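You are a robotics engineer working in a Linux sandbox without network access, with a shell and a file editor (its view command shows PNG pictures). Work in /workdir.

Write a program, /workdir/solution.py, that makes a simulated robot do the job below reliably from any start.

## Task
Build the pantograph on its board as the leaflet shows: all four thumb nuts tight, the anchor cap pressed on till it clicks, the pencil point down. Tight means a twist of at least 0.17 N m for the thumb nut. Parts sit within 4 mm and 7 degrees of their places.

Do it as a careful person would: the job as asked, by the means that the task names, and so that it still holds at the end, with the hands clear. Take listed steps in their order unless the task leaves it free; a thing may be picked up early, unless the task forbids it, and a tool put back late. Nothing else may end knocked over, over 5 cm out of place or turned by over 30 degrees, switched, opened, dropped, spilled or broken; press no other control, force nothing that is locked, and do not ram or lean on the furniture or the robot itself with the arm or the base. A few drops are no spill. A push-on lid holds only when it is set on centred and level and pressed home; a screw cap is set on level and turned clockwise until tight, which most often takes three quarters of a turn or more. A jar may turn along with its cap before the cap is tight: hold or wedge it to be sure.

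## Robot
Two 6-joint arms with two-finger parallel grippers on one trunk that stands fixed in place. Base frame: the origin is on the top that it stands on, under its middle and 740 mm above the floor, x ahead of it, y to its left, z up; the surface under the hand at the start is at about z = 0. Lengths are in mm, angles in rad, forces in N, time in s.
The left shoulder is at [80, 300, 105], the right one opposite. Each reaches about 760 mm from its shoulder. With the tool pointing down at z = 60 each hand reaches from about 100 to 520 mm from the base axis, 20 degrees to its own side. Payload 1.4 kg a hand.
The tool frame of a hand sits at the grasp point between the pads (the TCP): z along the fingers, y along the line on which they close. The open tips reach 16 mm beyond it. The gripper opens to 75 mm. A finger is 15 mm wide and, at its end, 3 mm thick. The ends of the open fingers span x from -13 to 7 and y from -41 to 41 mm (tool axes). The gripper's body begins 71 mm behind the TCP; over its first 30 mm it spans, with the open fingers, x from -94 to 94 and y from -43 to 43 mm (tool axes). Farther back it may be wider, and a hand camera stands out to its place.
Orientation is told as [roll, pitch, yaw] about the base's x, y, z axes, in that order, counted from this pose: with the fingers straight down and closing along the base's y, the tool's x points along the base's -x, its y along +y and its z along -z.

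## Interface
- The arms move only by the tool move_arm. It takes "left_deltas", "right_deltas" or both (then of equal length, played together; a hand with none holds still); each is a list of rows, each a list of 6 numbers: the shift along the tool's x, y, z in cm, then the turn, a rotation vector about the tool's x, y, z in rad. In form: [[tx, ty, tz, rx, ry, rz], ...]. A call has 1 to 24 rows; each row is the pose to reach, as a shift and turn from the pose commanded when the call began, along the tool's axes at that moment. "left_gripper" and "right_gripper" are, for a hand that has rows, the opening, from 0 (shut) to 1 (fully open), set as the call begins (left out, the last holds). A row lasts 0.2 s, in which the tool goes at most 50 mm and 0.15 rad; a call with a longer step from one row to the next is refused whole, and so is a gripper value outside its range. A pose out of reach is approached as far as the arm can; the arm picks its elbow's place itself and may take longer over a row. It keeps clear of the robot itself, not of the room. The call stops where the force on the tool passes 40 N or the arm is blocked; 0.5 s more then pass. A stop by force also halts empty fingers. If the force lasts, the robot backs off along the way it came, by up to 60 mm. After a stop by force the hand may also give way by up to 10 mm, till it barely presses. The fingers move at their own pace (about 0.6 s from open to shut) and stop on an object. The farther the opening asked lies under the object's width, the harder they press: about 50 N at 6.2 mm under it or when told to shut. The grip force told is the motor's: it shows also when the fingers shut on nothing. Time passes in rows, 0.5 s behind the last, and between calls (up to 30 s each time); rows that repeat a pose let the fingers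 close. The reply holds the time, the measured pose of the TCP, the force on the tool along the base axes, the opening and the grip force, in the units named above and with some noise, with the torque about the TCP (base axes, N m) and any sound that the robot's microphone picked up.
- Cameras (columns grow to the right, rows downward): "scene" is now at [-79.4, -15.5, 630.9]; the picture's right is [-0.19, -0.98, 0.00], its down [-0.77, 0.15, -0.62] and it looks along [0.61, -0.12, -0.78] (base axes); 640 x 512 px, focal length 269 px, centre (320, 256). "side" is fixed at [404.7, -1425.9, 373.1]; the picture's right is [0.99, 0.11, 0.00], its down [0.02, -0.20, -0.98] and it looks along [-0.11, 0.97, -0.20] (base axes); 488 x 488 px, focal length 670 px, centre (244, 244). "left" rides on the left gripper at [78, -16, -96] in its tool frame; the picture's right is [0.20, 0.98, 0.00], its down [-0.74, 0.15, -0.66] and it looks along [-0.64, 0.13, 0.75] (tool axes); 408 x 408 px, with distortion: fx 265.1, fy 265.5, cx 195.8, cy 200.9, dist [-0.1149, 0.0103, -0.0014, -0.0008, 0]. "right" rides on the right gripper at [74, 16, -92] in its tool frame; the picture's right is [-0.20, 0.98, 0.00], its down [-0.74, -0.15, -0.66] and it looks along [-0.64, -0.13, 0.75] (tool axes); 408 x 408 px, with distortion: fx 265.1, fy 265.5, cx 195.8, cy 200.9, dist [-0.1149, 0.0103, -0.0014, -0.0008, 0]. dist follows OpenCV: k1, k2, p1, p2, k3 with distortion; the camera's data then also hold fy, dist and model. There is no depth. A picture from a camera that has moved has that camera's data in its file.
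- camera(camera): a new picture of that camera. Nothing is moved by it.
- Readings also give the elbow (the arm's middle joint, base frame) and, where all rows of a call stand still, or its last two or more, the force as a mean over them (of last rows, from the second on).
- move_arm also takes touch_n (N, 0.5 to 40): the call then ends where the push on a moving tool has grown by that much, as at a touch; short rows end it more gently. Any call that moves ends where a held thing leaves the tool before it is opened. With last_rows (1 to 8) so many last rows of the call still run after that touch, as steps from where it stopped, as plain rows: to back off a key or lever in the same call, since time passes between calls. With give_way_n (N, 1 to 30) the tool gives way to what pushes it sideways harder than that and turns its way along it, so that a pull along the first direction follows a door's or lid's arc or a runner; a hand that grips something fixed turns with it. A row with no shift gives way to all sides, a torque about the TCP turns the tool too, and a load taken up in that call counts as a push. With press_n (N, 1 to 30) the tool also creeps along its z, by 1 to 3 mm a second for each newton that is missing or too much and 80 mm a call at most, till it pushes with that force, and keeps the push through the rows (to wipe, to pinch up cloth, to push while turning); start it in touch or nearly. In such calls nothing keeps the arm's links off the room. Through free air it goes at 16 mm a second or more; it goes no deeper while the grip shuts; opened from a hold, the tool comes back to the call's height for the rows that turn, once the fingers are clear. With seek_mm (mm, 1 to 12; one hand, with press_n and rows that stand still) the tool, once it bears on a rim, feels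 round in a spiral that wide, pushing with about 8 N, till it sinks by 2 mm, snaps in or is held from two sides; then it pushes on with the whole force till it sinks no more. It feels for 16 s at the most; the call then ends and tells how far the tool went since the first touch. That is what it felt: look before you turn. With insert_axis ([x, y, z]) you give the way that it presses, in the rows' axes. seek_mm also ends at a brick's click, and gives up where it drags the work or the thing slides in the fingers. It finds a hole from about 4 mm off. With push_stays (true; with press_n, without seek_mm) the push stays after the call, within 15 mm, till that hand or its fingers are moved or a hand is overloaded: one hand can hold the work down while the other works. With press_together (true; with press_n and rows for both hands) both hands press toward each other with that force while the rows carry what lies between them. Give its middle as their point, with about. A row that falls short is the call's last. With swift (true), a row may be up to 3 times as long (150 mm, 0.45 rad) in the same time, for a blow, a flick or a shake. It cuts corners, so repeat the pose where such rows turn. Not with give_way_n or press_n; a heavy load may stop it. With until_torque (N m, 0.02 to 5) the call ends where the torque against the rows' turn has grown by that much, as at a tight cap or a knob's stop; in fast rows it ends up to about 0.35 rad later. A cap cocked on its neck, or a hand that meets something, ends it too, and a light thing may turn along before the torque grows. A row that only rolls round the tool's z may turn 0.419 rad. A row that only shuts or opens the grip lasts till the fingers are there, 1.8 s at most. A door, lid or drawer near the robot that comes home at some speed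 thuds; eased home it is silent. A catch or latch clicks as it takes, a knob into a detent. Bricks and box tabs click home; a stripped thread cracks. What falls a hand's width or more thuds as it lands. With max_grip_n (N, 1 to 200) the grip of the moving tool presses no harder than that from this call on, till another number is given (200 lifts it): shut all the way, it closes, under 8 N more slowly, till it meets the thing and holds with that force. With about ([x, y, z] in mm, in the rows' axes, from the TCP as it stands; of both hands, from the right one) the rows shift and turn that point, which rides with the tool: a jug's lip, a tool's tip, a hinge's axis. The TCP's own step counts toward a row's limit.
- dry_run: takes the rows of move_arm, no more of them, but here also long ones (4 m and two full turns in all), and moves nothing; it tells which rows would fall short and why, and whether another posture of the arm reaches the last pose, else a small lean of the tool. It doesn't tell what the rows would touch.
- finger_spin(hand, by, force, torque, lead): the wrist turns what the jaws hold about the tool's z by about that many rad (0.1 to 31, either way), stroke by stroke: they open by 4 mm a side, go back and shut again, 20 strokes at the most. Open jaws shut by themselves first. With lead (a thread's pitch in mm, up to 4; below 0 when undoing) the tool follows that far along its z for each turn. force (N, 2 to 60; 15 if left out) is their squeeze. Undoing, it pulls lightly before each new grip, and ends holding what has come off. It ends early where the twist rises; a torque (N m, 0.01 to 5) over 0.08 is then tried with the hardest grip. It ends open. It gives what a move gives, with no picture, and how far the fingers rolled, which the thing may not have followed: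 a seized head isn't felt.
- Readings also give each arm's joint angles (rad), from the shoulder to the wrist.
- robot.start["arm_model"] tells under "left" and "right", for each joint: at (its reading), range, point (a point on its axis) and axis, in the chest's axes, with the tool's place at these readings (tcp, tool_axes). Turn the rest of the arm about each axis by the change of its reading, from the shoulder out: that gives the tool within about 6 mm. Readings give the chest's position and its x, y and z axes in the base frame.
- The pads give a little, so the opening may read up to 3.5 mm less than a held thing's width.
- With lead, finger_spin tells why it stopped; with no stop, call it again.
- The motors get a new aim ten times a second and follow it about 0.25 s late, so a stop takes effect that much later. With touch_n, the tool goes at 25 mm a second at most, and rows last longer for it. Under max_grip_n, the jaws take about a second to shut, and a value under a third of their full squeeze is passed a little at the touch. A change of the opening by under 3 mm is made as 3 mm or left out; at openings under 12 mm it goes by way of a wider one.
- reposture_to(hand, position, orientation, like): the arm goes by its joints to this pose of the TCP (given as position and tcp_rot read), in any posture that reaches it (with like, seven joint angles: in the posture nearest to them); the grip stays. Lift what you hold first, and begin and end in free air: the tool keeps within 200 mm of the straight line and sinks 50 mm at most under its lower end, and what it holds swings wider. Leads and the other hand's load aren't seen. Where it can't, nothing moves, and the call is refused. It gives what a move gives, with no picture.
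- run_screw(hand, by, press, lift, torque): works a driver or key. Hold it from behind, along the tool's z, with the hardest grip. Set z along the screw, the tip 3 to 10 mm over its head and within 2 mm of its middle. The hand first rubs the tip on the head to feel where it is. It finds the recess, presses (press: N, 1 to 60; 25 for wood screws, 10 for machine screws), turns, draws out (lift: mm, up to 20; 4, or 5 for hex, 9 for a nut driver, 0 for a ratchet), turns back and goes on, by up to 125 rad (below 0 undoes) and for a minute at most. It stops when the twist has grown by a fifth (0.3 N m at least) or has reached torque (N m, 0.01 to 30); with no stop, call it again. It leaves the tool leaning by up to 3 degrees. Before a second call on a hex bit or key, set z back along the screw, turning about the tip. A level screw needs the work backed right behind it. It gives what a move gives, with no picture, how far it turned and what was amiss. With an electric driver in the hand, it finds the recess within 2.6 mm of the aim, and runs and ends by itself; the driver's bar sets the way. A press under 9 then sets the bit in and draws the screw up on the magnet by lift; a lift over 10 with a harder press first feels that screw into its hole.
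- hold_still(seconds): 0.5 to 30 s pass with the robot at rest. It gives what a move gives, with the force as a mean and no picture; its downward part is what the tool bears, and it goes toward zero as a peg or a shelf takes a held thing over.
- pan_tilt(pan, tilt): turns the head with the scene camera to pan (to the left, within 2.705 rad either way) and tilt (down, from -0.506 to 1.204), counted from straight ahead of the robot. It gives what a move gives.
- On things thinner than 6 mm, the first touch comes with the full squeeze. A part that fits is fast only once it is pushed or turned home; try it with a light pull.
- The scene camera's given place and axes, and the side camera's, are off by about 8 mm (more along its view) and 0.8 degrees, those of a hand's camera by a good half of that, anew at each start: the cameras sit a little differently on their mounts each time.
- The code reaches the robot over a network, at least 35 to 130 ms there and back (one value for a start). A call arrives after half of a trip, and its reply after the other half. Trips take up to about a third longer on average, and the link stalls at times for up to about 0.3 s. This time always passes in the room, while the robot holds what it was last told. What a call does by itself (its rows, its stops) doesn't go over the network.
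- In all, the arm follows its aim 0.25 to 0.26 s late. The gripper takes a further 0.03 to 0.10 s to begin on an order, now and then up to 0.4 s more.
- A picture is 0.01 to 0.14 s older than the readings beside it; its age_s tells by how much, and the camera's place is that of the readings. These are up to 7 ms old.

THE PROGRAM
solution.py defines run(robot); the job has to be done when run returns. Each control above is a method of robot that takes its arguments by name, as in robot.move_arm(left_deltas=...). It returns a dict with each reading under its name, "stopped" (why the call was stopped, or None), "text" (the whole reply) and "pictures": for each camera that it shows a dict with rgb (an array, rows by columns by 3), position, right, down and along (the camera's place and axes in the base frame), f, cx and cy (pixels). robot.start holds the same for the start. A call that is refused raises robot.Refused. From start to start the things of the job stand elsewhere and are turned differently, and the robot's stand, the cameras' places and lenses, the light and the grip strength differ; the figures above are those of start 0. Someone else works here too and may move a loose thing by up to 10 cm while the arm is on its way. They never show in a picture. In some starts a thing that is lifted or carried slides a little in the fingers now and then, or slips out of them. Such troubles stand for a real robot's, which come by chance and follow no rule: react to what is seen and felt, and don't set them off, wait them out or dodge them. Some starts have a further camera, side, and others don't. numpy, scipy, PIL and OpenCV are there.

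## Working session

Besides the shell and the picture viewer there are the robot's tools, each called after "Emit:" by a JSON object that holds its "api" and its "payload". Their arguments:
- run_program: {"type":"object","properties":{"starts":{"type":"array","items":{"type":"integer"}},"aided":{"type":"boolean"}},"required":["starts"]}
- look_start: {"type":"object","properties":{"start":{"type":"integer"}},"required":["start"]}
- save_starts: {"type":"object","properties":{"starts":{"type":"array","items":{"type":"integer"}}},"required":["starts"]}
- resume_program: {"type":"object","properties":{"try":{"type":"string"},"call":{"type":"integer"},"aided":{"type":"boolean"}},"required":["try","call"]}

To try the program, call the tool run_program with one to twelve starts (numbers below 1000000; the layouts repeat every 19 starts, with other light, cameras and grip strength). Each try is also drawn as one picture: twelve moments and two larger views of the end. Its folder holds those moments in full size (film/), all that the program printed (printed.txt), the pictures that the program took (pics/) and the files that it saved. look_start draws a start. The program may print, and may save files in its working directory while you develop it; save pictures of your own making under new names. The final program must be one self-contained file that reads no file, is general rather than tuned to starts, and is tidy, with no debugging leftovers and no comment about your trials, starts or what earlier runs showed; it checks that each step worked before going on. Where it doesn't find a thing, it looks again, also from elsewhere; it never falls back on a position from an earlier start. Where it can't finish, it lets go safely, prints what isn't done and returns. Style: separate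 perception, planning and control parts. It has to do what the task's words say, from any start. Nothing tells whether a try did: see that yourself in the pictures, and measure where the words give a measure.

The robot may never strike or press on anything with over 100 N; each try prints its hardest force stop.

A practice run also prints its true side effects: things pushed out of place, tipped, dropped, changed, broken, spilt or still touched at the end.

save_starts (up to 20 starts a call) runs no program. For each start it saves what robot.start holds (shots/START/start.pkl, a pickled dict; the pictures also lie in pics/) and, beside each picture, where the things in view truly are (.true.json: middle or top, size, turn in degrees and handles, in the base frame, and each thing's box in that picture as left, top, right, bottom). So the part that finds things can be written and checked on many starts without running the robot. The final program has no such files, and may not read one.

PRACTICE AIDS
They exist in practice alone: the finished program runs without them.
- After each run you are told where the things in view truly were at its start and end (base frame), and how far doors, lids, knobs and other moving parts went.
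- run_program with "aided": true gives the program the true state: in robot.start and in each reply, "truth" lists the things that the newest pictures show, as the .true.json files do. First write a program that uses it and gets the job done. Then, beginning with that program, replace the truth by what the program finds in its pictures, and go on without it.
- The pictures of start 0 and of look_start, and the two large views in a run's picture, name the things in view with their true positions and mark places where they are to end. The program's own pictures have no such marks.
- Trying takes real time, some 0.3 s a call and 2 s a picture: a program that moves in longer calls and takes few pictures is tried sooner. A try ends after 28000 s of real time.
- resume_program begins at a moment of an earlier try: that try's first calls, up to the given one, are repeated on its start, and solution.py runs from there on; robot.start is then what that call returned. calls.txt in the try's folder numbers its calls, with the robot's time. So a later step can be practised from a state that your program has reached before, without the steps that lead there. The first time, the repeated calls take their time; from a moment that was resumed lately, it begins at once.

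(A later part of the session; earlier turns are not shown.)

Emit:
{"api": "run_program", "payload": {"starts": [92,83,86,79,76,78,81,85,88,90,93,77], "aided": true}}

```text
start 92: the program ran to its end; ended at 2424 s after 1311 calls; force stops 0; side effects: none; picture: runs/041_start92/film.png
truly, at the start (base frame, mm): pantograph board middle [286.0, -16.0, 23.0], turned -88.0 degrees; pivot middle [259.0, -265.0, 34.0], turned -90.0 degrees; pivot middle [376.0, -320.0, 21.0], turned -43.0 degrees; pivot middle [259.0, -377.0, 34.0], turned -90.0 degrees; tracer pivot middle [260.0, -433.0, 34.0], turned -90.0 degrees; plain long bar middle [340.0, 298.0, 30.0], turned -94.0 degrees; socket bar middle [284.0, 302.0, 37.0], turned -94.0 degrees; short bar middle [228.0, 307.0, 30.0], turned -94.0 degrees; short bar middle [172.0, 311.0, 30.0], turned -94.0 degrees; thick pencil middle [330.0, -377.0, 44.0], turned -90.0 degrees; thumb nut middle [302.0, -238.0, 25.0], turned 140.0 degrees; thumb nut middle [223.0, -349.0, 25.0], turned 91.0 degrees; thumb nut middle [376.0, -365.0, 9.0], turned -82.0 degrees; thumb nut middle [222.0, -484.0, 7.0], turned -166.0 degrees; anchor cap middle [316.0, -538.0, 9.0], turned -119.0 degrees; bar board middle [256.0, 305.0, 13.0], turned -94.0 degrees
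truly, at the end (base frame, mm): pantograph board middle [285.0, -15.0, 23.0], turned -88.0 degrees; pivot middle [358.0, -13.0, 32.0], turned -92.0 degrees; pivot middle [288.0, 52.0, 32.0], turned -31.0 degrees; pivot middle [293.0, -82.0, 32.0], turned -33.0 degrees; tracer pivot middle [223.0, -18.0, 32.0], turned 26.0 degrees; plain long bar middle [288.0, 52.0, 33.0], turned 137.0 degrees; socket bar middle [293.0, -82.0, 48.0], turned -133.0 degrees; short bar middle [258.0, -50.0, 33.0], turned 137.0 degrees; short bar middle [256.0, 17.0, 41.0], turned 47.0 degrees; thick pencil middle [229.0, -152.0, 60.0], turned -29.0 degrees; thumb nut middle [288.0, 52.0, 52.0], turned -113.0 degrees; thumb nut middle [293.0, -82.0, 52.0], turned -104.0 degrees; thumb nut middle [223.0, -18.0, 52.0], turned 34.0 degrees; thumb nut middle [358.0, -13.0, 52.0], turned 45.0 degrees; anchor cap middle [218.0, 117.0, 46.0], turned 46.0 degrees; blue drape middle [265.0, 563.0, 18.0], its own corners [[231.0, 576.0, 1.0], [166.0, 503.0, 19.0], [324.0, 551.0, 1.0], [285.0, 647.0, 1.0]], 28% lying open
106 DONE pivot in the left pocket 0
173 DONE pivot in the top pocket 0
235 DONE pivot in the right pocket 0
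288 DONE pivot in the tracer pocket 0
358 DONE plain long bar from the anchor to the top place 0
413 DONE short bar from the tracer to the right place 0
476 DONE socket bar from the top to the pencil place 0
589 NOT IN short bar
610 DONE short bar from the left to the tracer place 0
1034 DONE thumb nut on the left pivot 0
1450 DONE thumb nut on the top pivot 0
1829 DONE thumb nut on the right pivot 0
2217 DONE thumb nut on the tracer pivot 0
2349 DONE anchor cap 0
2415 DONE pencil in its socket 0

start 83: the program ran to its end; ended at 2694 s after 1454 calls; force stops 0; side effects: none; picture: runs/041_start83/film.png
truly, at the start (base frame, mm): pantograph board middle [312.0, -22.0, 23.0], turned -93.0 degrees; pivot middle [330.0, -251.0, 34.0], turned -90.0 degrees; pivot middle [450.0, -433.0, 21.0], turned 37.0 degrees; pivot middle [330.0, -363.0, 34.0], turned -90.0 degrees; tracer pivot middle [323.0, -465.0, 21.0], turned -166.0 degrees; plain long bar middle [381.0, 326.0, 30.0], turned -86.0 degrees; socket bar middle [325.0, 322.0, 37.0], turned -86.0 degrees; short bar middle [269.0, 319.0, 30.0], turned -86.0 degrees; short bar middle [213.0, 315.0, 30.0], turned -86.0 degrees; thick pencil middle [401.0, -364.0, 44.0], turned -90.0 degrees; thumb nut middle [289.0, -263.0, 25.0], turned 20.0 degrees; thumb nut middle [228.0, -324.0, 25.0], turned -88.0 degrees; thumb nut middle [351.0, -310.0, 25.0], turned -148.0 degrees; thumb nut middle [387.0, -452.0, 25.0], turned 59.0 degrees; anchor cap middle [403.0, -399.0, 27.0], turned 140.0 degrees; pivot board middle [325.0, -335.0, 20.0], turned -90.0 degrees
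truly, at the end (base frame, mm): pantograph board middle [311.0, -22.0, 23.0], turned -93.0 degrees; pivot middle [384.0, -26.0, 32.0], turned -99.0 degrees; pivot middle [320.0, 44.0, 32.0], turned 83.0 degrees; pivot middle [314.0, -90.0, 32.0], turned -39.0 degrees; tracer pivot middle [249.0, -19.0, 32.0], turned -99.0 degrees; plain long bar middle [320.0, 44.0, 33.0], turned 132.0 degrees; socket bar middle [313.0, -90.0, 48.0], turned -138.0 degrees; short bar middle [282.0, -54.0, 33.0], turned 132.0 degrees; short bar middle [284.0, 12.0, 41.0], turned -137.0 degrees; thick pencil middle [244.0, -154.0, 60.0], turned -4.0 degrees; thumb nut middle [314.0, -90.0, 52.0], turned -26.0 degrees; thumb nut middle [249.0, -19.0, 52.0], turned -31.0 degrees; thumb nut middle [384.0, -26.0, 52.0], turned -3.0 degrees; thumb nut middle [320.0, 44.0, 52.0], turned -164.0 degrees; anchor cap middle [256.0, 115.0, 46.0], turned -75.0 degrees; blue drape middle [315.0, 563.0, 18.0], its own corners [[281.0, 576.0, 1.0], [216.0, 503.0, 19.0], [374.0, 551.0, 1.0], [335.0, 647.0, 1.0]], 28% lying open
105 DONE pivot in the left pocket 0
165 DONE pivot in the top pocket 0
234 DONE pivot in the right pocket 0
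283 DONE pivot in the tracer pocket 0
353 DONE plain long bar from the anchor to the top place 0
405 DONE short bar from the tracer to the right place 0
459 DONE socket bar from the top to the pencil place 0
515 DONE short bar from the left to the tracer place 0
910 DONE thumb nut on the left pivot 0
938 SETBACK the right arm was stopped: stopped in row 11 (right hand): the held thing left the tool; the commanded pose is
984 NOT IN thumb nut
1361 DONE thumb nut on the top pivot 1
1672 SETBACK the thumb nut could not be brought to its place
2110 DONE thumb nut on the right pivot 1
2490 DONE thumb nut on the tracer pivot 0
2623 DONE anchor cap 0
2685 DONE pencil in its socket 0

start 86: the program ran to its end; ended at 2652 s after 1377 calls; force stops 0; side effects: none; picture: runs/041_start86/film.png
truly, at the start (base frame, mm): pantograph board middle [301.0, 87.0, 23.0], turned -94.0 degrees; pivot middle [185.0, -158.0, 21.0], turned -46.0 degrees; pivot middle [367.0, -364.0, 21.0], turned -138.0 degrees; pivot middle [330.0, -263.0, 34.0], turned -90.0 degrees; tracer pivot middle [303.0, -365.0, 21.0], turned 57.0 degrees; plain long bar middle [389.0, 418.0, 30.0], turned -92.0 degrees; socket bar middle [333.0, 420.0, 37.0], turned -92.0 degrees; short bar middle [277.0, 422.0, 30.0], turned -92.0 degrees; short bar middle [221.0, 424.0, 30.0], turned -92.0 degrees; thick pencil middle [401.0, -264.0, 44.0], turned -90.0 degrees; thumb nut middle [356.0, -162.0, 25.0], turned -4.0 degrees; thumb nut middle [322.0, -324.0, 25.0], turned 0.0 degrees; thumb nut middle [257.0, -389.0, 7.0], turned 165.0 degrees; thumb nut middle [413.0, -194.0, 25.0], turned -98.0 degrees; anchor cap middle [267.0, -187.0, 27.0], turned 65.0 degrees; pivot board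 middle [325.0, -235.0, 20.0], turned -90.0 degrees
truly, at the end (base frame, mm): pantograph board middle [301.0, 87.0, 23.0], turned -94.0 degrees; pivot middle [302.0, 20.0, 32.0], turned -40.0 degrees; pivot middle [311.0, 154.0, 32.0], turned -40.0 degrees; tracer pivot middle [239.0, 91.0, 32.0], turned -160.0 degrees; plain long bar middle [311.0, 154.0, 33.0], turned 131.0 degrees; socket bar middle [302.0, 20.0, 48.0], turned -139.0 degrees; short bar middle [275.0, 122.0, 41.0], turned -139.0 degrees; short bar middle [271.0, 56.0, 33.0], turned 131.0 degrees; thick pencil middle [231.0, -42.0, 60.0], turned -40.0 degrees; thumb nut middle [302.0, 20.0, 52.0], turned 85.0 degrees; thumb nut middle [311.0, 154.0, 52.0], turned 167.0 degrees; thumb nut middle [239.0, 91.0, 52.0], turned 51.0 degrees; thumb nut middle [373.0, 82.0, 52.0], turned -45.0 degrees; anchor cap middle [248.0, 225.0, 46.0], turned 174.0 degrees; blue drape middle [315.0, 663.0, 18.0], its own corners [[281.0, 676.0, 1.0], [216.0, 603.0, 19.0], [374.0, 651.0, 1.0], [335.0, 747.0, 1.0]], 28% lying open; bar board middle [305.0, 421.0, 13.0], turned -92.0 degrees
93 DONE pivot in the left pocket 0
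201 DONE pivot in the top pocket 0
289 DONE pivot in the right pocket 0
349 DONE pivot in the tracer pocket 0
419 DONE plain long bar from the anchor to the top place 0
486 DONE short bar from the tracer to the right place 0
537 DONE socket bar from the top to the pencil place 0
596 DONE short bar from the left to the tracer place 0
1054 DONE thumb nut on the left pivot 0
1488 DONE thumb nut on the top pivot 0
1892 DONE thumb nut on the right pivot 0
2445 DONE thumb nut on the tracer pivot 0
2575 DONE anchor cap 0
2641 DONE pencil in its socket 0

start 79: the program ran to its end; ended at 2057 s after 857 calls; force stops 0; side effects: none; picture: runs/041_start79/film.png
truly, at the start (base frame, mm): pantograph board middle [280.0, 183.0, 23.0], turned -87.0 degrees; pivot middle [304.0, -69.0, 34.0], turned -96.0 degrees; pivot middle [409.0, -215.0, 21.0], turned 145.0 degrees; pivot middle [293.0, -180.0, 34.0], turned -96.0 degrees; tracer pivot middle [287.0, -236.0, 34.0], turned -96.0 degrees; plain long bar middle [369.0, 540.0, 30.0], turned -87.0 degrees; socket bar middle [313.0, 537.0, 37.0], turned -87.0 degrees; short bar middle [257.0, 533.0, 30.0], turned -87.0 degrees; short bar middle [202.0, 530.0, 30.0], turned -87.0 degrees; thick pencil middle [363.0, -188.0, 44.0], turned -96.0 degrees; thumb nut middle [238.0, -41.0, 25.0], turned 129.0 degrees; thumb nut middle [253.0, -167.0, 25.0], turned -90.0 degrees; thumb nut middle [349.0, -274.0, 25.0], turned -152.0 degrees; thumb nut middle [202.0, -273.0, 11.0], turned 179.0 degrees; anchor cap middle [250.0, -281.0, 9.0], turned 56.0 degrees; leaflet middle [546.0, 186.0, 133.0], turned -86.0 degrees
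truly, at the end (base frame, mm): pantograph board middle [280.0, 183.0, 23.0], turned -87.0 degrees; pivot middle [352.0, 186.0, 32.0], turned 33.0 degrees; pivot middle [288.0, 116.0, 32.0], turned 96.0 degrees; pivot middle [285.0, 238.0, 31.0], turned -5.0 degrees; tracer pivot middle [218.0, 180.0, 32.0], turned 154.0 degrees; plain long bar middle [369.0, 540.0, 30.0], turned -87.0 degrees; socket bar middle [313.0, 537.0, 37.0], turned -87.0 degrees; short bar middle [257.0, 533.0, 30.0], turned -87.0 degrees; short bar middle [202.0, 530.0, 30.0], turned -87.0 degrees; thick pencil middle [362.0, -187.0, 44.0], turned -96.0 degrees; thumb nut middle [238.0, -40.0, 25.0], turned 129.0 degrees; thumb nut middle [253.0, -167.0, 25.0], turned -90.0 degrees; thumb nut middle [349.0, -273.0, 25.0], turned -152.0 degrees; thumb nut middle [202.0, -273.0, 11.0], turned 179.0 degrees; anchor cap middle [250.0, -281.0, 9.0], turned 56.0 degrees; bar board middle [285.0, 535.0, 13.0], turned -87.0 degrees
138 NOT IN black pivot
154 NOT IN black pivot
170 NOT IN black pivot
186 NOT IN black pivot
220 SETBACK the bar board is no longer where it was
238 DONE pivot in the left pocket 1
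325 DONE pivot in the top pocket 0
388 NOT IN black pivot
402 DONE pivot in the right pocket 0
453 DONE pivot in the tracer pocket 0
703 SETBACK the plain long bar is not found
948 SETBACK the plain long bar is not found
1160 SETBACK the plain long bar is not found
1413 SETBACK the plain long bar is not found
1615 SETBACK the plain long bar is not found
1842 SETBACK the plain long bar is not found
2050 SETBACK the plain long bar is not found
Stopped: the plain long bar is not found.
Not done: the pivot in the left pocket.
Not done: the pivot in the top pocket.
Not done: the pivot in the right pocket.
Not done: the pivot in the tracer pocket.
Not done: the plain long bar from the anchor to the top place.
Not done: the short bar from the tracer to the right place.
Not done: the socket bar from the top to the pencil place.
Not done: the short bar from the left to the tracer place.
Not done: the thumb nut on the left pivot.
Not done: the thumb nut on the top pivot.
Not done: the thumb nut on the right pivot.
Not done: the thumb nut on the tracer pivot.
Not done: the anchor cap.
Not done: the pencil in its socket.

start 76: the program ran to its end; ended at 2371 s after 1268 calls; force stops 0; side effects: none; picture: runs/041_start76/film.png
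truly, at the start (base frame, mm): pantograph board middle [283.0, -66.0, 23.0], turned -91.0 degrees; pivot middle [316.0, -304.0, 34.0], turned -92.0 degrees; pivot middle [241.0, -516.0, 21.0], turned 125.0 degrees; pivot middle [430.0, -395.0, 21.0], turned 118.0 degrees; tracer pivot middle [310.0, -472.0, 34.0], turned -92.0 degrees; plain long bar middle [411.0, 268.0, 30.0], turned -93.0 degrees; socket bar middle [355.0, 271.0, 37.0], turned -93.0 degrees; short bar middle [299.0, 273.0, 30.0], turned -93.0 degrees; short bar middle [243.0, 276.0, 30.0], turned -93.0 degrees; thick pencil middle [383.0, -419.0, 44.0], turned -92.0 degrees; thumb nut middle [216.0, -283.0, 25.0], turned -111.0 degrees; thumb nut middle [436.0, -316.0, 7.0], turned 166.0 degrees; thumb nut middle [363.0, -542.0, 7.0], turned 155.0 degrees; thumb nut middle [391.0, -468.0, 25.0], turned -6.0 degrees; anchor cap middle [280.0, -427.0, 27.0], turned -166.0 degrees; bar board middle [327.0, 272.0, 13.0], turned -93.0 degrees
truly, at the end (base frame, mm): pantograph board middle [283.0, -66.0, 23.0], turned -91.0 degrees; pivot middle [289.0, 1.0, 32.0], turned -36.0 degrees; pivot middle [355.0, -67.0, 32.0], turned -157.0 degrees; tracer pivot middle [221.0, -66.0, 32.0], turned 23.0 degrees; plain long bar middle [289.0, 1.0, 33.0], turned -45.0 degrees; socket bar middle [287.0, -133.0, 48.0], turned -136.0 degrees; short bar middle [254.0, -99.0, 33.0], turned -46.0 degrees; short bar middle [254.0, -32.0, 41.0], turned -135.0 degrees; thick pencil middle [220.0, -200.0, 60.0], turned -107.0 degrees; thumb nut middle [221.0, -66.0, 52.0], turned 53.0 degrees; thumb nut middle [287.0, -134.0, 52.0], turned -122.0 degrees; thumb nut middle [355.0, -67.0, 52.0], turned -65.0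 degrees; thumb nut middle [289.0, 1.0, 52.0], turned 131.0 degrees; anchor cap middle [222.0, 69.0, 46.0], turned -35.0 degrees; blue drape middle [315.0, 513.0, 18.0], its own corners [[281.0, 526.0, 1.0], [216.0, 453.0, 19.0], [374.0, 501.0, 1.0], [335.0, 597.0, 1.0]], 28% lying open; pivot board middle [308.0, -388.0, 20.0], turned -92.0 degrees
130 DONE pivot in the left pocket 0
185 DONE pivot in the top pocket 0
240 DONE pivot in the right pocket 0
291 DONE pivot in the tracer pocket 0
348 DONE plain long bar from the anchor to the top place 0
397 DONE short bar from the tracer to the right place 0
464 DONE socket bar from the top to the pencil place 0
512 DONE short bar from the left to the tracer place 0
940 DONE thumb nut on the left pivot 0
1517 DONE thumb nut on the top pivot 0
1880 DONE thumb nut on the right pivot 0
2250 DONE thumb nut on the tracer pivot 0
2302 DONE anchor cap 0
2362 DONE pencil in its socket 0

start 78: the program ran to its end; ended at 2674 s after 1375 calls; force stops 0; side effects: none; picture: runs/041_start78/film.png
truly, at the start (base frame, mm): pantograph board middle [326.0, 139.0, 23.0], turned -90.0 degrees; pivot middle [307.0, -121.0, 34.0], turned -100.0 degrees; pivot middle [297.0, -177.0, 34.0], turned -100.0 degrees; pivot middle [448.0, -208.0, 21.0], turned 86.0 degrees; tracer pivot middle [450.0, -255.0, 21.0], turned 115.0 degrees; plain long bar middle [408.0, 462.0, 30.0], turned -95.0 degrees; socket bar middle [353.0, 467.0, 37.0], turned -95.0 degrees; short bar middle [297.0, 472.0, 30.0], turned -95.0 degrees; short bar middle [241.0, 476.0, 30.0], turned -95.0 degrees; thick pencil middle [357.0, -245.0, 44.0], turned -100.0 degrees; thumb nut middle [197.0, -93.0, 25.0], turned 173.0 degrees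; thumb nut middle [354.0, -142.0, 25.0], turned 137.0 degrees; thumb nut middle [343.0, -349.0, 12.0], turned -10.0 degrees; thumb nut middle [262.0, -283.0, 25.0], turned -56.0 degrees; anchor cap middle [467.0, -181.0, 9.0], turned 51.0 degrees; bar board middle [325.0, 469.0, 13.0], turned -95.0 degrees
truly, at the end (base frame, mm): pantograph board middle [326.0, 140.0, 23.0], turned -90.0 degrees; pivot middle [331.0, 72.0, 32.0], turned 144.0 degrees; pivot middle [398.0, 140.0, 32.0], turned -96.0 degrees; pivot middle [330.0, 207.0, 32.0], turned -156.0 degrees; tracer pivot middle [264.0, 139.0, 32.0], turned 144.0 degrees; plain long bar middle [331.0, 207.0, 33.0], turned 136.0 degrees; socket bar middle [331.0, 73.0, 48.0], turned -135.0 degrees; short bar middle [297.0, 173.0, 41.0], turned -135.0 degrees; short bar middle [298.0, 106.0, 33.0], turned 136.0 degrees; thick pencil middle [265.0, 6.0, 60.0], turned -50.0 degrees; thumb nut middle [398.0, 140.0, 52.0], turned -43.0 degrees; thumb nut middle [331.0, 72.0, 52.0], turned -180.0 degrees; thumb nut middle [264.0, 139.0, 52.0], turned -96.0 degrees; thumb nut middle [330.0, 207.0, 52.0], turned 121.0 degrees; anchor cap middle [263.0, 273.0, 46.0], turned 147.0 degrees; blue drape middle [315.0, 713.0, 18.0], its own corners [[281.0, 726.0, 1.0], [216.0, 653.0, 19.0], [374.0, 701.0, 1.0], [335.0, 797.0, 1.0]], 28% lying open
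186 DONE pivot in the left pocket 0
268 DONE pivot in the top pocket 0
349 DONE pivot in the right pocket 0
402 DONE pivot in the tracer pocket 0
481 DONE plain long bar from the anchor to the top place 0
533 DONE short bar from the tracer to the right place 0
584 DONE socket bar from the top to the pencil place 0
637 DONE short bar from the left to the tracer place 0
1090 DONE thumb nut on the left pivot 0
1488 DONE thumb nut on the top pivot 0
1963 DONE thumb nut on the right pivot 0
2408 DONE thumb nut on the tracer pivot 0
2552 DONE anchor cap 0
2663 DONE pencil in its socket 0

start 81: the program ran to its end; ended at 2782 s after 1531 calls; force stops 0; side effects: none; picture: runs/041_start81/film.png
truly, at the start (base frame, mm): pantograph board middle [376.0, 142.0, 23.0], turned -91.0 degrees; pivot middle [380.0, -101.0, 34.0], turned -90.0 degrees; pivot middle [497.0, -220.0, 21.0], turned -39.0 degrees; pivot middle [339.0, -315.0, 21.0], turned 30.0 degrees; tracer pivot middle [380.0, -269.0, 34.0], turned -90.0 degrees; plain long bar middle [420.0, 475.0, 30.0], turned -92.0 degrees; socket bar middle [364.0, 477.0, 37.0], turned -92.0 degrees; short bar middle [308.0, 479.0, 30.0], turned -92.0 degrees; short bar middle [252.0, 480.0, 30.0], turned -92.0 degrees; thick pencil middle [451.0, -214.0, 44.0], turned -90.0 degrees; thumb nut middle [283.0, -89.0, 25.0], turned -32.0 degrees; thumb nut middle [388.0, -179.0, 25.0], turned -95.0 degrees; thumb nut middle [443.0, -90.0, 25.0], turned -146.0 degrees; thumb nut middle [483.0, -273.0, 25.0], turned -147.0 degrees; anchor cap middle [317.0, -205.0, 27.0], turned 39.0 degrees; bar board middle [336.0, 478.0, 13.0], turned -92.0 degrees
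truly, at the end (base frame, mm): pantograph board middle [376.0, 143.0, 23.0], turned -91.0 degrees; pivot middle [448.0, 141.0, 32.0], turned -37.0 degrees; pivot middle [380.0, 75.0, 32.0], turned -157.0 degrees; pivot middle [382.0, 210.0, 32.0], turned 144.0 degrees; tracer pivot middle [314.0, 144.0, 32.0], turned -98.0 degrees; plain long bar middle [382.0, 210.0, 33.0], turned 134.0 degrees; socket bar middle [380.0, 76.0, 48.0], turned -136.0 degrees; short bar middle [348.0, 177.0, 41.0], turned -136.0 degrees; short bar middle [347.0, 109.0, 33.0], turned 135.0 degrees; thick pencil middle [313.0, 10.0, 60.0], turned -55.0 degrees; thumb nut middle [448.0, 141.0, 52.0], turned 45.0 degrees; thumb nut middle [314.0, 144.0, 52.0], turned -44.0 degrees; thumb nut middle [380.0, 75.0, 52.0], turned -84.0 degrees; thumb nut middle [382.0, 210.0, 52.0], turned 100.0 degrees; anchor cap middle [316.0, 278.0, 46.0], turned 168.0 degrees; bar board middle [336.0, 478.0, 13.0], turned -92.0 degrees
198 DONE pivot in the left pocket 0
274 DONE pivot in the top pocket 0
374 DONE pivot in the right pocket 0
423 DONE pivot in the tracer pocket 0
494 DONE plain long bar from the anchor to the top place 0
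545 DONE short bar from the tracer to the right place 0
598 DONE socket bar from the top to the pencil place 0
645 DONE short bar from the left to the tracer place 0
1115 DONE thumb nut on the left pivot 0
1190 NOT IN thumb nut
1205 NOT IN thumb nut
1216 NOT IN thumb nut
1230 NOT IN thumb nut
1242 NOT IN thumb nut
1254 NOT IN thumb nut
1257 SETBACK the thumb nut does not go in
1338 SETBACK the thumb nut could not be lined up
1764 DONE thumb nut on the top pivot 2
2174 DONE thumb nut on the right pivot 0
2577 DONE thumb nut on the tracer pivot 0
2701 DONE anchor cap 0
2771 DONE pencil in its socket 0

start 85: the program ran to its end; ended at 2823 s after 1471 calls; force stops 0; side effects: none; picture: runs/041_start85/film.png
truly, at the start (base frame, mm): pantograph board middle [329.0, 131.0, 23.0], turned -89.0 degrees; pivot middle [385.0, -93.0, 34.0], turned -91.0 degrees; pivot middle [384.0, -149.0, 34.0], turned -91.0 degrees; pivot middle [435.0, -312.0, 21.0], turned -115.0 degrees; tracer pivot middle [480.0, -319.0, 21.0], turned 111.0 degrees; plain long bar middle [427.0, 490.0, 30.0], turned -81.0 degrees; socket bar middle [372.0, 481.0, 37.0], turned -81.0 degrees; short bar middle [317.0, 472.0, 30.0], turned -81.0 degrees; short bar middle [262.0, 463.0, 30.0], turned -81.0 degrees; thick pencil middle [453.0, -207.0, 44.0], turned -91.0 degrees; thumb nut middle [426.0, -109.0, 25.0], turned 55.0 degrees; thumb nut middle [256.0, -287.0, 11.0], turned -119.0 degrees; thumb nut middle [377.0, -308.0, 11.0], turned 87.0 degrees; thumb nut middle [477.0, -269.0, 25.0], turned -110.0 degrees; anchor cap middle [302.0, -214.0, 27.0], turned -160.0 degrees; bar board middle [345.0, 476.0, 13.0], turned -81.0 degrees
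truly, at the end (base frame, mm): pantograph board middle [397.0, 142.0, 23.0], turned -80.0 degrees; pivot middle [413.0, 77.0, 32.0], turned 94.0 degrees; pivot middle [468.0, 154.0, 32.0], turned -26.0 degrees; pivot middle [391.0, 209.0, 32.0], turned -26.0 degrees; tracer pivot middle [336.0, 132.0, 32.0], turned -146.0 degrees; plain long bar middle [391.0, 209.0, 33.0], turned 145.0 degrees; socket bar middle [413.0, 77.0, 48.0], turned -125.0 degrees; short bar middle [364.0, 171.0, 41.0], turned -125.0 degrees; short bar middle [375.0, 104.0, 33.0], turned 144.0 degrees; thick pencil middle [359.0, 0.0, 60.0], turned -71.0 degrees; thumb nut middle [468.0, 154.0, 52.0], turned 99.0 degrees; thumb nut middle [336.0, 132.0, 52.0], turned -22.0 degrees; thumb nut middle [413.0, 77.0, 52.0], turned 17.0 degrees; thumb nut middle [391.0, 209.0, 52.0], turned 99.0 degrees; anchor cap middle [313.0, 264.0, 46.0], turned -49.0 degrees; bar board middle [345.0, 476.0, 13.0], turned -81.0 degrees
227 DONE pivot in the left pocket 0
308 DONE pivot in the top pocket 0
383 DONE pivot in the right pocket 0
441 DONE pivot in the tracer pocket 0
527 DONE plain long bar from the anchor to the top place 0
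585 DONE short bar from the tracer to the right place 0
648 DONE socket bar from the top to the pencil place 0
699 DONE short bar from the left to the tracer place 0
1154 DONE thumb nut on the left pivot 0
1596 DONE thumb nut on the top pivot 0
2114 DONE thumb nut on the right pivot 0
2610 DONE thumb nut on the tracer pivot 0
2739 DONE anchor cap 0
2811 DONE pencil in its socket 0

start 88: the program ran to its end; ended at 2905 s after 1535 calls; force stops 0; side effects: none; picture: runs/041_start88/film.png
truly, at the start (base frame, mm): pantograph board middle [346.0, -67.0, 23.0], turned -90.0 degrees; pivot middle [356.0, -306.0, 34.0], turned -94.0 degrees; pivot middle [280.0, -520.0, 21.0], turned -69.0 degrees; pivot middle [348.0, -418.0, 34.0], turned -94.0 degrees; tracer pivot middle [345.0, -474.0, 34.0], turned -94.0 degrees; plain long bar middle [427.0, 270.0, 30.0], turned -80.0 degrees; socket bar middle [372.0, 261.0, 37.0], turned -80.0 degrees; short bar middle [317.0, 251.0, 30.0], turned -80.0 degrees; short bar middle [262.0, 242.0, 30.0], turned -80.0 degrees; thick pencil middle [419.0, -423.0, 44.0], turned -94.0 degrees; thumb nut middle [233.0, -303.0, 12.0], turned -92.0 degrees; thumb nut middle [457.0, -513.0, 11.0], turned -68.0 degrees; thumb nut middle [250.0, -414.0, 25.0], turned 46.0 degrees; thumb nut middle [296.0, -475.0, 25.0], turned -70.0 degrees; anchor cap middle [394.0, -347.0, 27.0], turned 99.0 degrees; bar board middle [344.0, 256.0, 13.0], turned -80.0 degrees
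truly, at the end (base frame, mm): pantograph board middle [346.0, -67.0, 23.0], turned -90.0 degrees; pivot middle [352.0, -134.0, 32.0], turned -95.0 degrees; pivot middle [351.0, 0.0, 32.0], turned -36.0 degrees; pivot middle [418.0, -67.0, 32.0], turned -96.0 degrees; tracer pivot middle [284.0, -67.0, 32.0], turned -36.0 degrees; plain long bar middle [351.0, 0.0, 33.0], turned -45.0 degrees; socket bar middle [351.0, -134.0, 48.0], turned -135.0 degrees; short bar middle [318.0, -33.0, 41.0], turned -135.0 degrees; short bar middle [318.0, -101.0, 33.0], turned -45.0 degrees; thick pencil middle [285.0, -201.0, 60.0], turned -61.0 degrees; thumb nut middle [352.0, -134.0, 52.0], turned -38.0 degrees; thumb nut middle [284.0, -67.0, 52.0], turned 144.0 degrees; thumb nut middle [351.0, 0.0, 52.0], turned 174.0 degrees; thumb nut middle [418.0, -67.0, 52.0], turned 51.0 degrees; anchor cap middle [283.0, 67.0, 46.0], turned -143.0 degrees; blue drape middle [365.0, 513.0, 18.0], its own corners [[331.0, 526.0, 1.0], [266.0, 453.0, 19.0], [424.0, 501.0, 1.0], [385.0, 597.0, 1.0]], 28% lying open
121 DONE pivot in the left pocket 0
195 DONE pivot in the top pocket 0
269 DONE pivot in the right pocket 0
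326 DONE pivot in the tracer pocket 0
399 DONE plain long bar from the anchor to the top place 0
462 DONE short bar from the tracer to the right place 0
586 DONE socket bar from the top to the pencil place 0
652 DONE short bar from the left to the tracer place 0
1081 DONE thumb nut on the left pivot 0
1523 DONE thumb nut on the top pivot 0
2253 DONE thumb nut on the right pivot 0
2302 SETBACK the grip has missed
2709 DONE thumb nut on the tracer pivot 1
2826 DONE anchor cap 0
2896 DONE pencil in its socket 0

start 90: the program ran to its end; ended at 3381 s after 1712 calls; force stops 0; side effects: none; picture: runs/041_start90/film.png
truly, at the start (base frame, mm): pantograph board middle [301.0, 25.0, 23.0], turned -93.0 degrees; pivot middle [316.0, -200.0, 34.0], turned -87.0 degrees; pivot middle [450.0, -350.0, 21.0], turned -38.0 degrees; pivot middle [267.0, -420.0, 21.0], turned -161.0 degrees; tracer pivot middle [387.0, -414.0, 21.0], turned 17.0 degrees; plain long bar middle [378.0, 371.0, 30.0], turned -87.0 degrees; socket bar middle [322.0, 369.0, 37.0], turned -87.0 degrees; short bar middle [266.0, 366.0, 30.0], turned -87.0 degrees; short bar middle [210.0, 364.0, 30.0], turned -87.0 degrees; thick pencil middle [391.0, -309.0, 44.0], turned -87.0 degrees; thumb nut middle [194.0, -201.0, 12.0], turned -87.0 degrees; thumb nut middle [201.0, -397.0, 11.0], turned -45.0 degrees; thumb nut middle [256.0, -277.0, 25.0], turned 25.0 degrees; thumb nut middle [382.0, -266.0, 25.0], turned -88.0 degrees; anchor cap middle [345.0, -365.0, 27.0], turned 112.0 degrees; pivot board middle [315.0, -284.0, 20.0], turned -87.0 degrees
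truly, at the end (base frame, mm): pantograph board middle [301.0, 26.0, 23.0], turned -93.0 degrees; pivot middle [373.0, 22.0, 32.0], turned -158.0 degrees; pivot middle [303.0, -42.0, 32.0], turned 21.0 degrees; pivot middle [309.0, 92.0, 32.0], turned 21.0 degrees; tracer pivot middle [239.0, 29.0, 32.0], turned 81.0 degrees; plain long bar middle [310.0, 92.0, 33.0], turned -48.0 degrees; socket bar middle [303.0, -42.0, 48.0], turned -138.0 degrees; short bar middle [271.0, -6.0, 33.0], turned 132.0 degrees; short bar middle [275.0, 60.0, 41.0], turned 42.0 degrees; thick pencil middle [233.0, -105.0, 60.0], turned -49.0 degrees; thumb nut middle [239.0, 29.0, 52.0], turned 95.0 degrees; thumb nut middle [373.0, 22.0, 52.0], turned 171.0 degrees; thumb nut middle [303.0, -42.0, 52.0], turned 147.0 degrees; thumb nut middle [309.0, 92.0, 52.0], turned -57.0 degrees; anchor cap middle [245.0, 163.0, 46.0], turned -106.0 degrees; blue drape middle [315.0, 613.0, 18.0], its own corners [[281.0, 626.0, 1.0], [216.0, 553.0, 19.0], [374.0, 601.0, 1.0], [335.0, 697.0, 1.0]], 28% lying open
115 DONE pivot in the left pocket 0
164 DONE pivot in the top pocket 0
279 DONE pivot in the right pocket 0
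333 DONE pivot in the tracer pocket 0
409 DONE plain long bar from the anchor to the top place 0
470 DONE short bar from the tracer to the right place 0
526 DONE socket bar from the top to the pencil place 0
592 DONE short bar from the left to the tracer place 0
1013 DONE thumb nut on the left pivot 0
1709 DONE thumb nut on the top pivot 0
2118 DONE thumb nut on the right pivot 0
2606 SETBACK the thumb nut could not be brought to its place
3173 DONE thumb nut on the tracer pivot 1
3303 DONE anchor cap 0
3370 DONE pencil in its socket 0

start 93: the program ran to its end; ended at 2382 s after 1273 calls; force stops 0; side effects: none; picture: runs/041_start93/film.png
truly, at the start (base frame, mm): pantograph board middle [384.0, -16.0, 23.0], turned -90.0 degrees; pivot middle [241.0, -250.0, 21.0], turned 88.0 degrees; pivot middle [492.0, -278.0, 21.0], turned -157.0 degrees; pivot middle [366.0, -349.0, 34.0], turned -90.0 degrees; tracer pivot middle [366.0, -405.0, 34.0], turned -90.0 degrees; plain long bar middle [431.0, 339.0, 30.0], turned -73.0 degrees; socket bar middle [377.0, 322.0, 37.0], turned -73.0 degrees; short bar middle [324.0, 306.0, 30.0], turned -73.0 degrees; short bar middle [270.0, 290.0, 30.0], turned -73.0 degrees; thick pencil middle [437.0, -349.0, 44.0], turned -90.0 degrees; thumb nut middle [382.0, -231.0, 25.0], turned 75.0 degrees; thumb nut middle [280.0, -465.0, 7.0], turned -43.0 degrees; thumb nut middle [492.0, -393.0, 7.0], turned 83.0 degrees; thumb nut middle [376.0, -290.0, 25.0], turned -55.0 degrees; anchor cap middle [486.0, -244.0, 9.0], turned 96.0 degrees; bar board middle [350.0, 314.0, 13.0], turned -73.0 degrees
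truly, at the end (base frame, mm): pantograph board middle [384.0, -16.0, 23.0], turned -90.0 degrees; pivot middle [389.0, 52.0, 32.0], turned 26.0 degrees; pivot middle [456.0, -16.0, 32.0], turned -152.0 degrees; pivot middle [389.0, -83.0, 32.0], turned -96.0 degrees; tracer pivot middle [322.0, -16.0, 32.0], turned -36.0 degrees; plain long bar middle [389.0, 51.0, 33.0], turned -45.0 degrees; socket bar middle [389.0, -82.0, 48.0], turned -135.0 degrees; short bar middle [356.0, 18.0, 41.0], turned 45.0 degrees; short bar middle [356.0, -49.0, 33.0], turned -45.0 degrees; thick pencil middle [322.0, -149.0, 60.0], turned -35.0 degrees; thumb nut middle [389.0, -83.0, 52.0], turned 168.0 degrees; thumb nut middle [456.0, -16.0, 52.0], turned 106.0 degrees; thumb nut middle [322.0, -16.0, 52.0], turned -170.0 degrees; thumb nut middle [389.0, 52.0, 52.0], turned 9.0 degrees; anchor cap middle [322.0, 119.0, 46.0], turned -159.0 degrees; blue drape middle [365.0, 563.0, 18.0], its own corners [[331.0, 576.0, 1.0], [266.0, 503.0, 19.0], [424.0, 551.0, 1.0], [385.0, 647.0, 1.0]], 28% lying open
120 DONE pivot in the left pocket 0
182 DONE pivot in the top pocket 0
228 DONE pivot in the right pocket 0
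278 DONE pivot in the tracer pocket 0
343 DONE plain long bar from the anchor to the top place 0
400 DONE short bar from the tracer to the right place 0
511 DONE socket bar from the top to the pencil place 0
571 DONE short bar from the left to the tracer place 0
969 DONE thumb nut on the left pivot 0
1431 DONE thumb nut on the top pivot 0
1796 DONE thumb nut on the right pivot 0
2186 DONE thumb nut on the tracer pivot 0
2302 DONE anchor cap 0
2372 DONE pencil in its socket 0

start 77: the program ran to its end; ended at 2624 s after 1368 calls; force stops 0; side effects: none; picture: runs/041_start77/film.png
truly, at the start (base frame, mm): pantograph board middle [308.0, 78.0, 23.0], turned -85.0 degrees; pivot middle [205.0, -164.0, 21.0], turned 120.0 degrees; pivot middle [330.0, -207.0, 34.0], turned -90.0 degrees; pivot middle [449.0, -206.0, 21.0], turned 113.0 degrees; tracer pivot middle [360.0, -371.0, 21.0], turned -146.0 degrees; plain long bar middle [358.0, 426.0, 30.0], turned -81.0 degrees; socket bar middle [303.0, 418.0, 37.0], turned -81.0 degrees; short bar middle [247.0, 409.0, 30.0], turned -81.0 degrees; short bar middle [192.0, 401.0, 30.0], turned -81.0 degrees; thick pencil middle [401.0, -264.0, 44.0], turned -90.0 degrees; thumb nut middle [363.0, -169.0, 25.0], turned -20.0 degrees; thumb nut middle [255.0, -207.0, 25.0], turned -90.0 degrees; thumb nut middle [294.0, -297.0, 25.0], turned 95.0 degrees; thumb nut middle [414.0, -362.0, 12.0], turned -179.0 degrees; anchor cap middle [208.0, -361.0, 9.0], turned -47.0 degrees; bar board middle [275.0, 413.0, 13.0], turned -81.0 degrees
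truly, at the end (base frame, mm): pantograph board middle [308.0, 78.0, 23.0], turned -85.0 degrees; pivot middle [319.0, 11.0, 32.0], turned -91.0 degrees; pivot middle [380.0, 84.0, 32.0], turned 92.0 degrees; tracer pivot middle [246.0, 72.0, 32.0], turned -151.0 degrees; plain long bar middle [307.0, 145.0, 33.0], turned 140.0 degrees; socket bar middle [319.0, 12.0, 48.0], turned -130.0 degrees; short bar middle [283.0, 42.0, 33.0], turned 140.0 degrees; short bar middle [277.0, 109.0, 41.0], turned 50.0 degrees; thick pencil middle [259.0, -61.0, 60.0], turned -33.0 degrees; thumb nut middle [319.0, 11.0, 52.0], turned 82.0 degrees; thumb nut middle [380.0, 84.0, 52.0], turned -12.0 degrees; thumb nut middle [307.0, 145.0, 52.0], turned 174.0 degrees; thumb nut middle [246.0, 72.0, 52.0], turned 76.0 degrees; anchor cap middle [234.0, 206.0, 46.0], turned -5.0 degrees; blue drape middle [315.0, 663.0, 18.0], its own corners [[281.0, 676.0, 1.0], [216.0, 603.0, 19.0], [374.0, 651.0, 1.0], [335.0, 747.0, 1.0]], 28% lying open; bar board middle [275.0, 413.0, 13.0], turned -81.0 degrees
141 DONE pivot in the left pocket 0
213 DONE pivot in the top pocket 0
266 DONE pivot in the right pocket 0
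334 DONE pivot in the tracer pocket 0
401 DONE plain long bar from the anchor to the top place 0
471 DONE short bar from the tracer to the right place 0
521 DONE socket bar from the top to the pencil place 0
595 DONE short bar from the left to the tracer place 0
1007 DONE thumb nut on the left pivot 0
1451 DONE thumb nut on the top pivot 0
1866 DONE thumb nut on the right pivot 0
2321 DONE thumb nut on the tracer pivot 0
2511 DONE anchor cap 0
2614 DONE pencil in its socket 0
```

```bash
cd /workdir; wc -l src/*; cd dev; cat lg
```

```text
      0 src/__pycache__
    167 src/a_geometry.py
    223 src/b_shapes.py
    179 src/c_world.py
    254 src/d_tracking.py
    293 src/e_finding.py
    232 src/f_bench.py
    304 src/g_planning.py
    254 src/h_control.py
    419 src/i_skills.py
    192 src/j_job.py
   2517 total
#!/bin/bash
# lg RUN_START t0 t1 [grep -v pattern] [width]
sed 's/np.float64//g; s/array//g; s/  */ /g' /workdir/runs/${1/_/_start}/log.txt | awk -v a=$2 -v b=$3 '$1>=a && $1<=b' | grep -Ev "${4:-zzzz}" | cut -c1-${5:-220}wc: src/__pycache__: Is a directory
```

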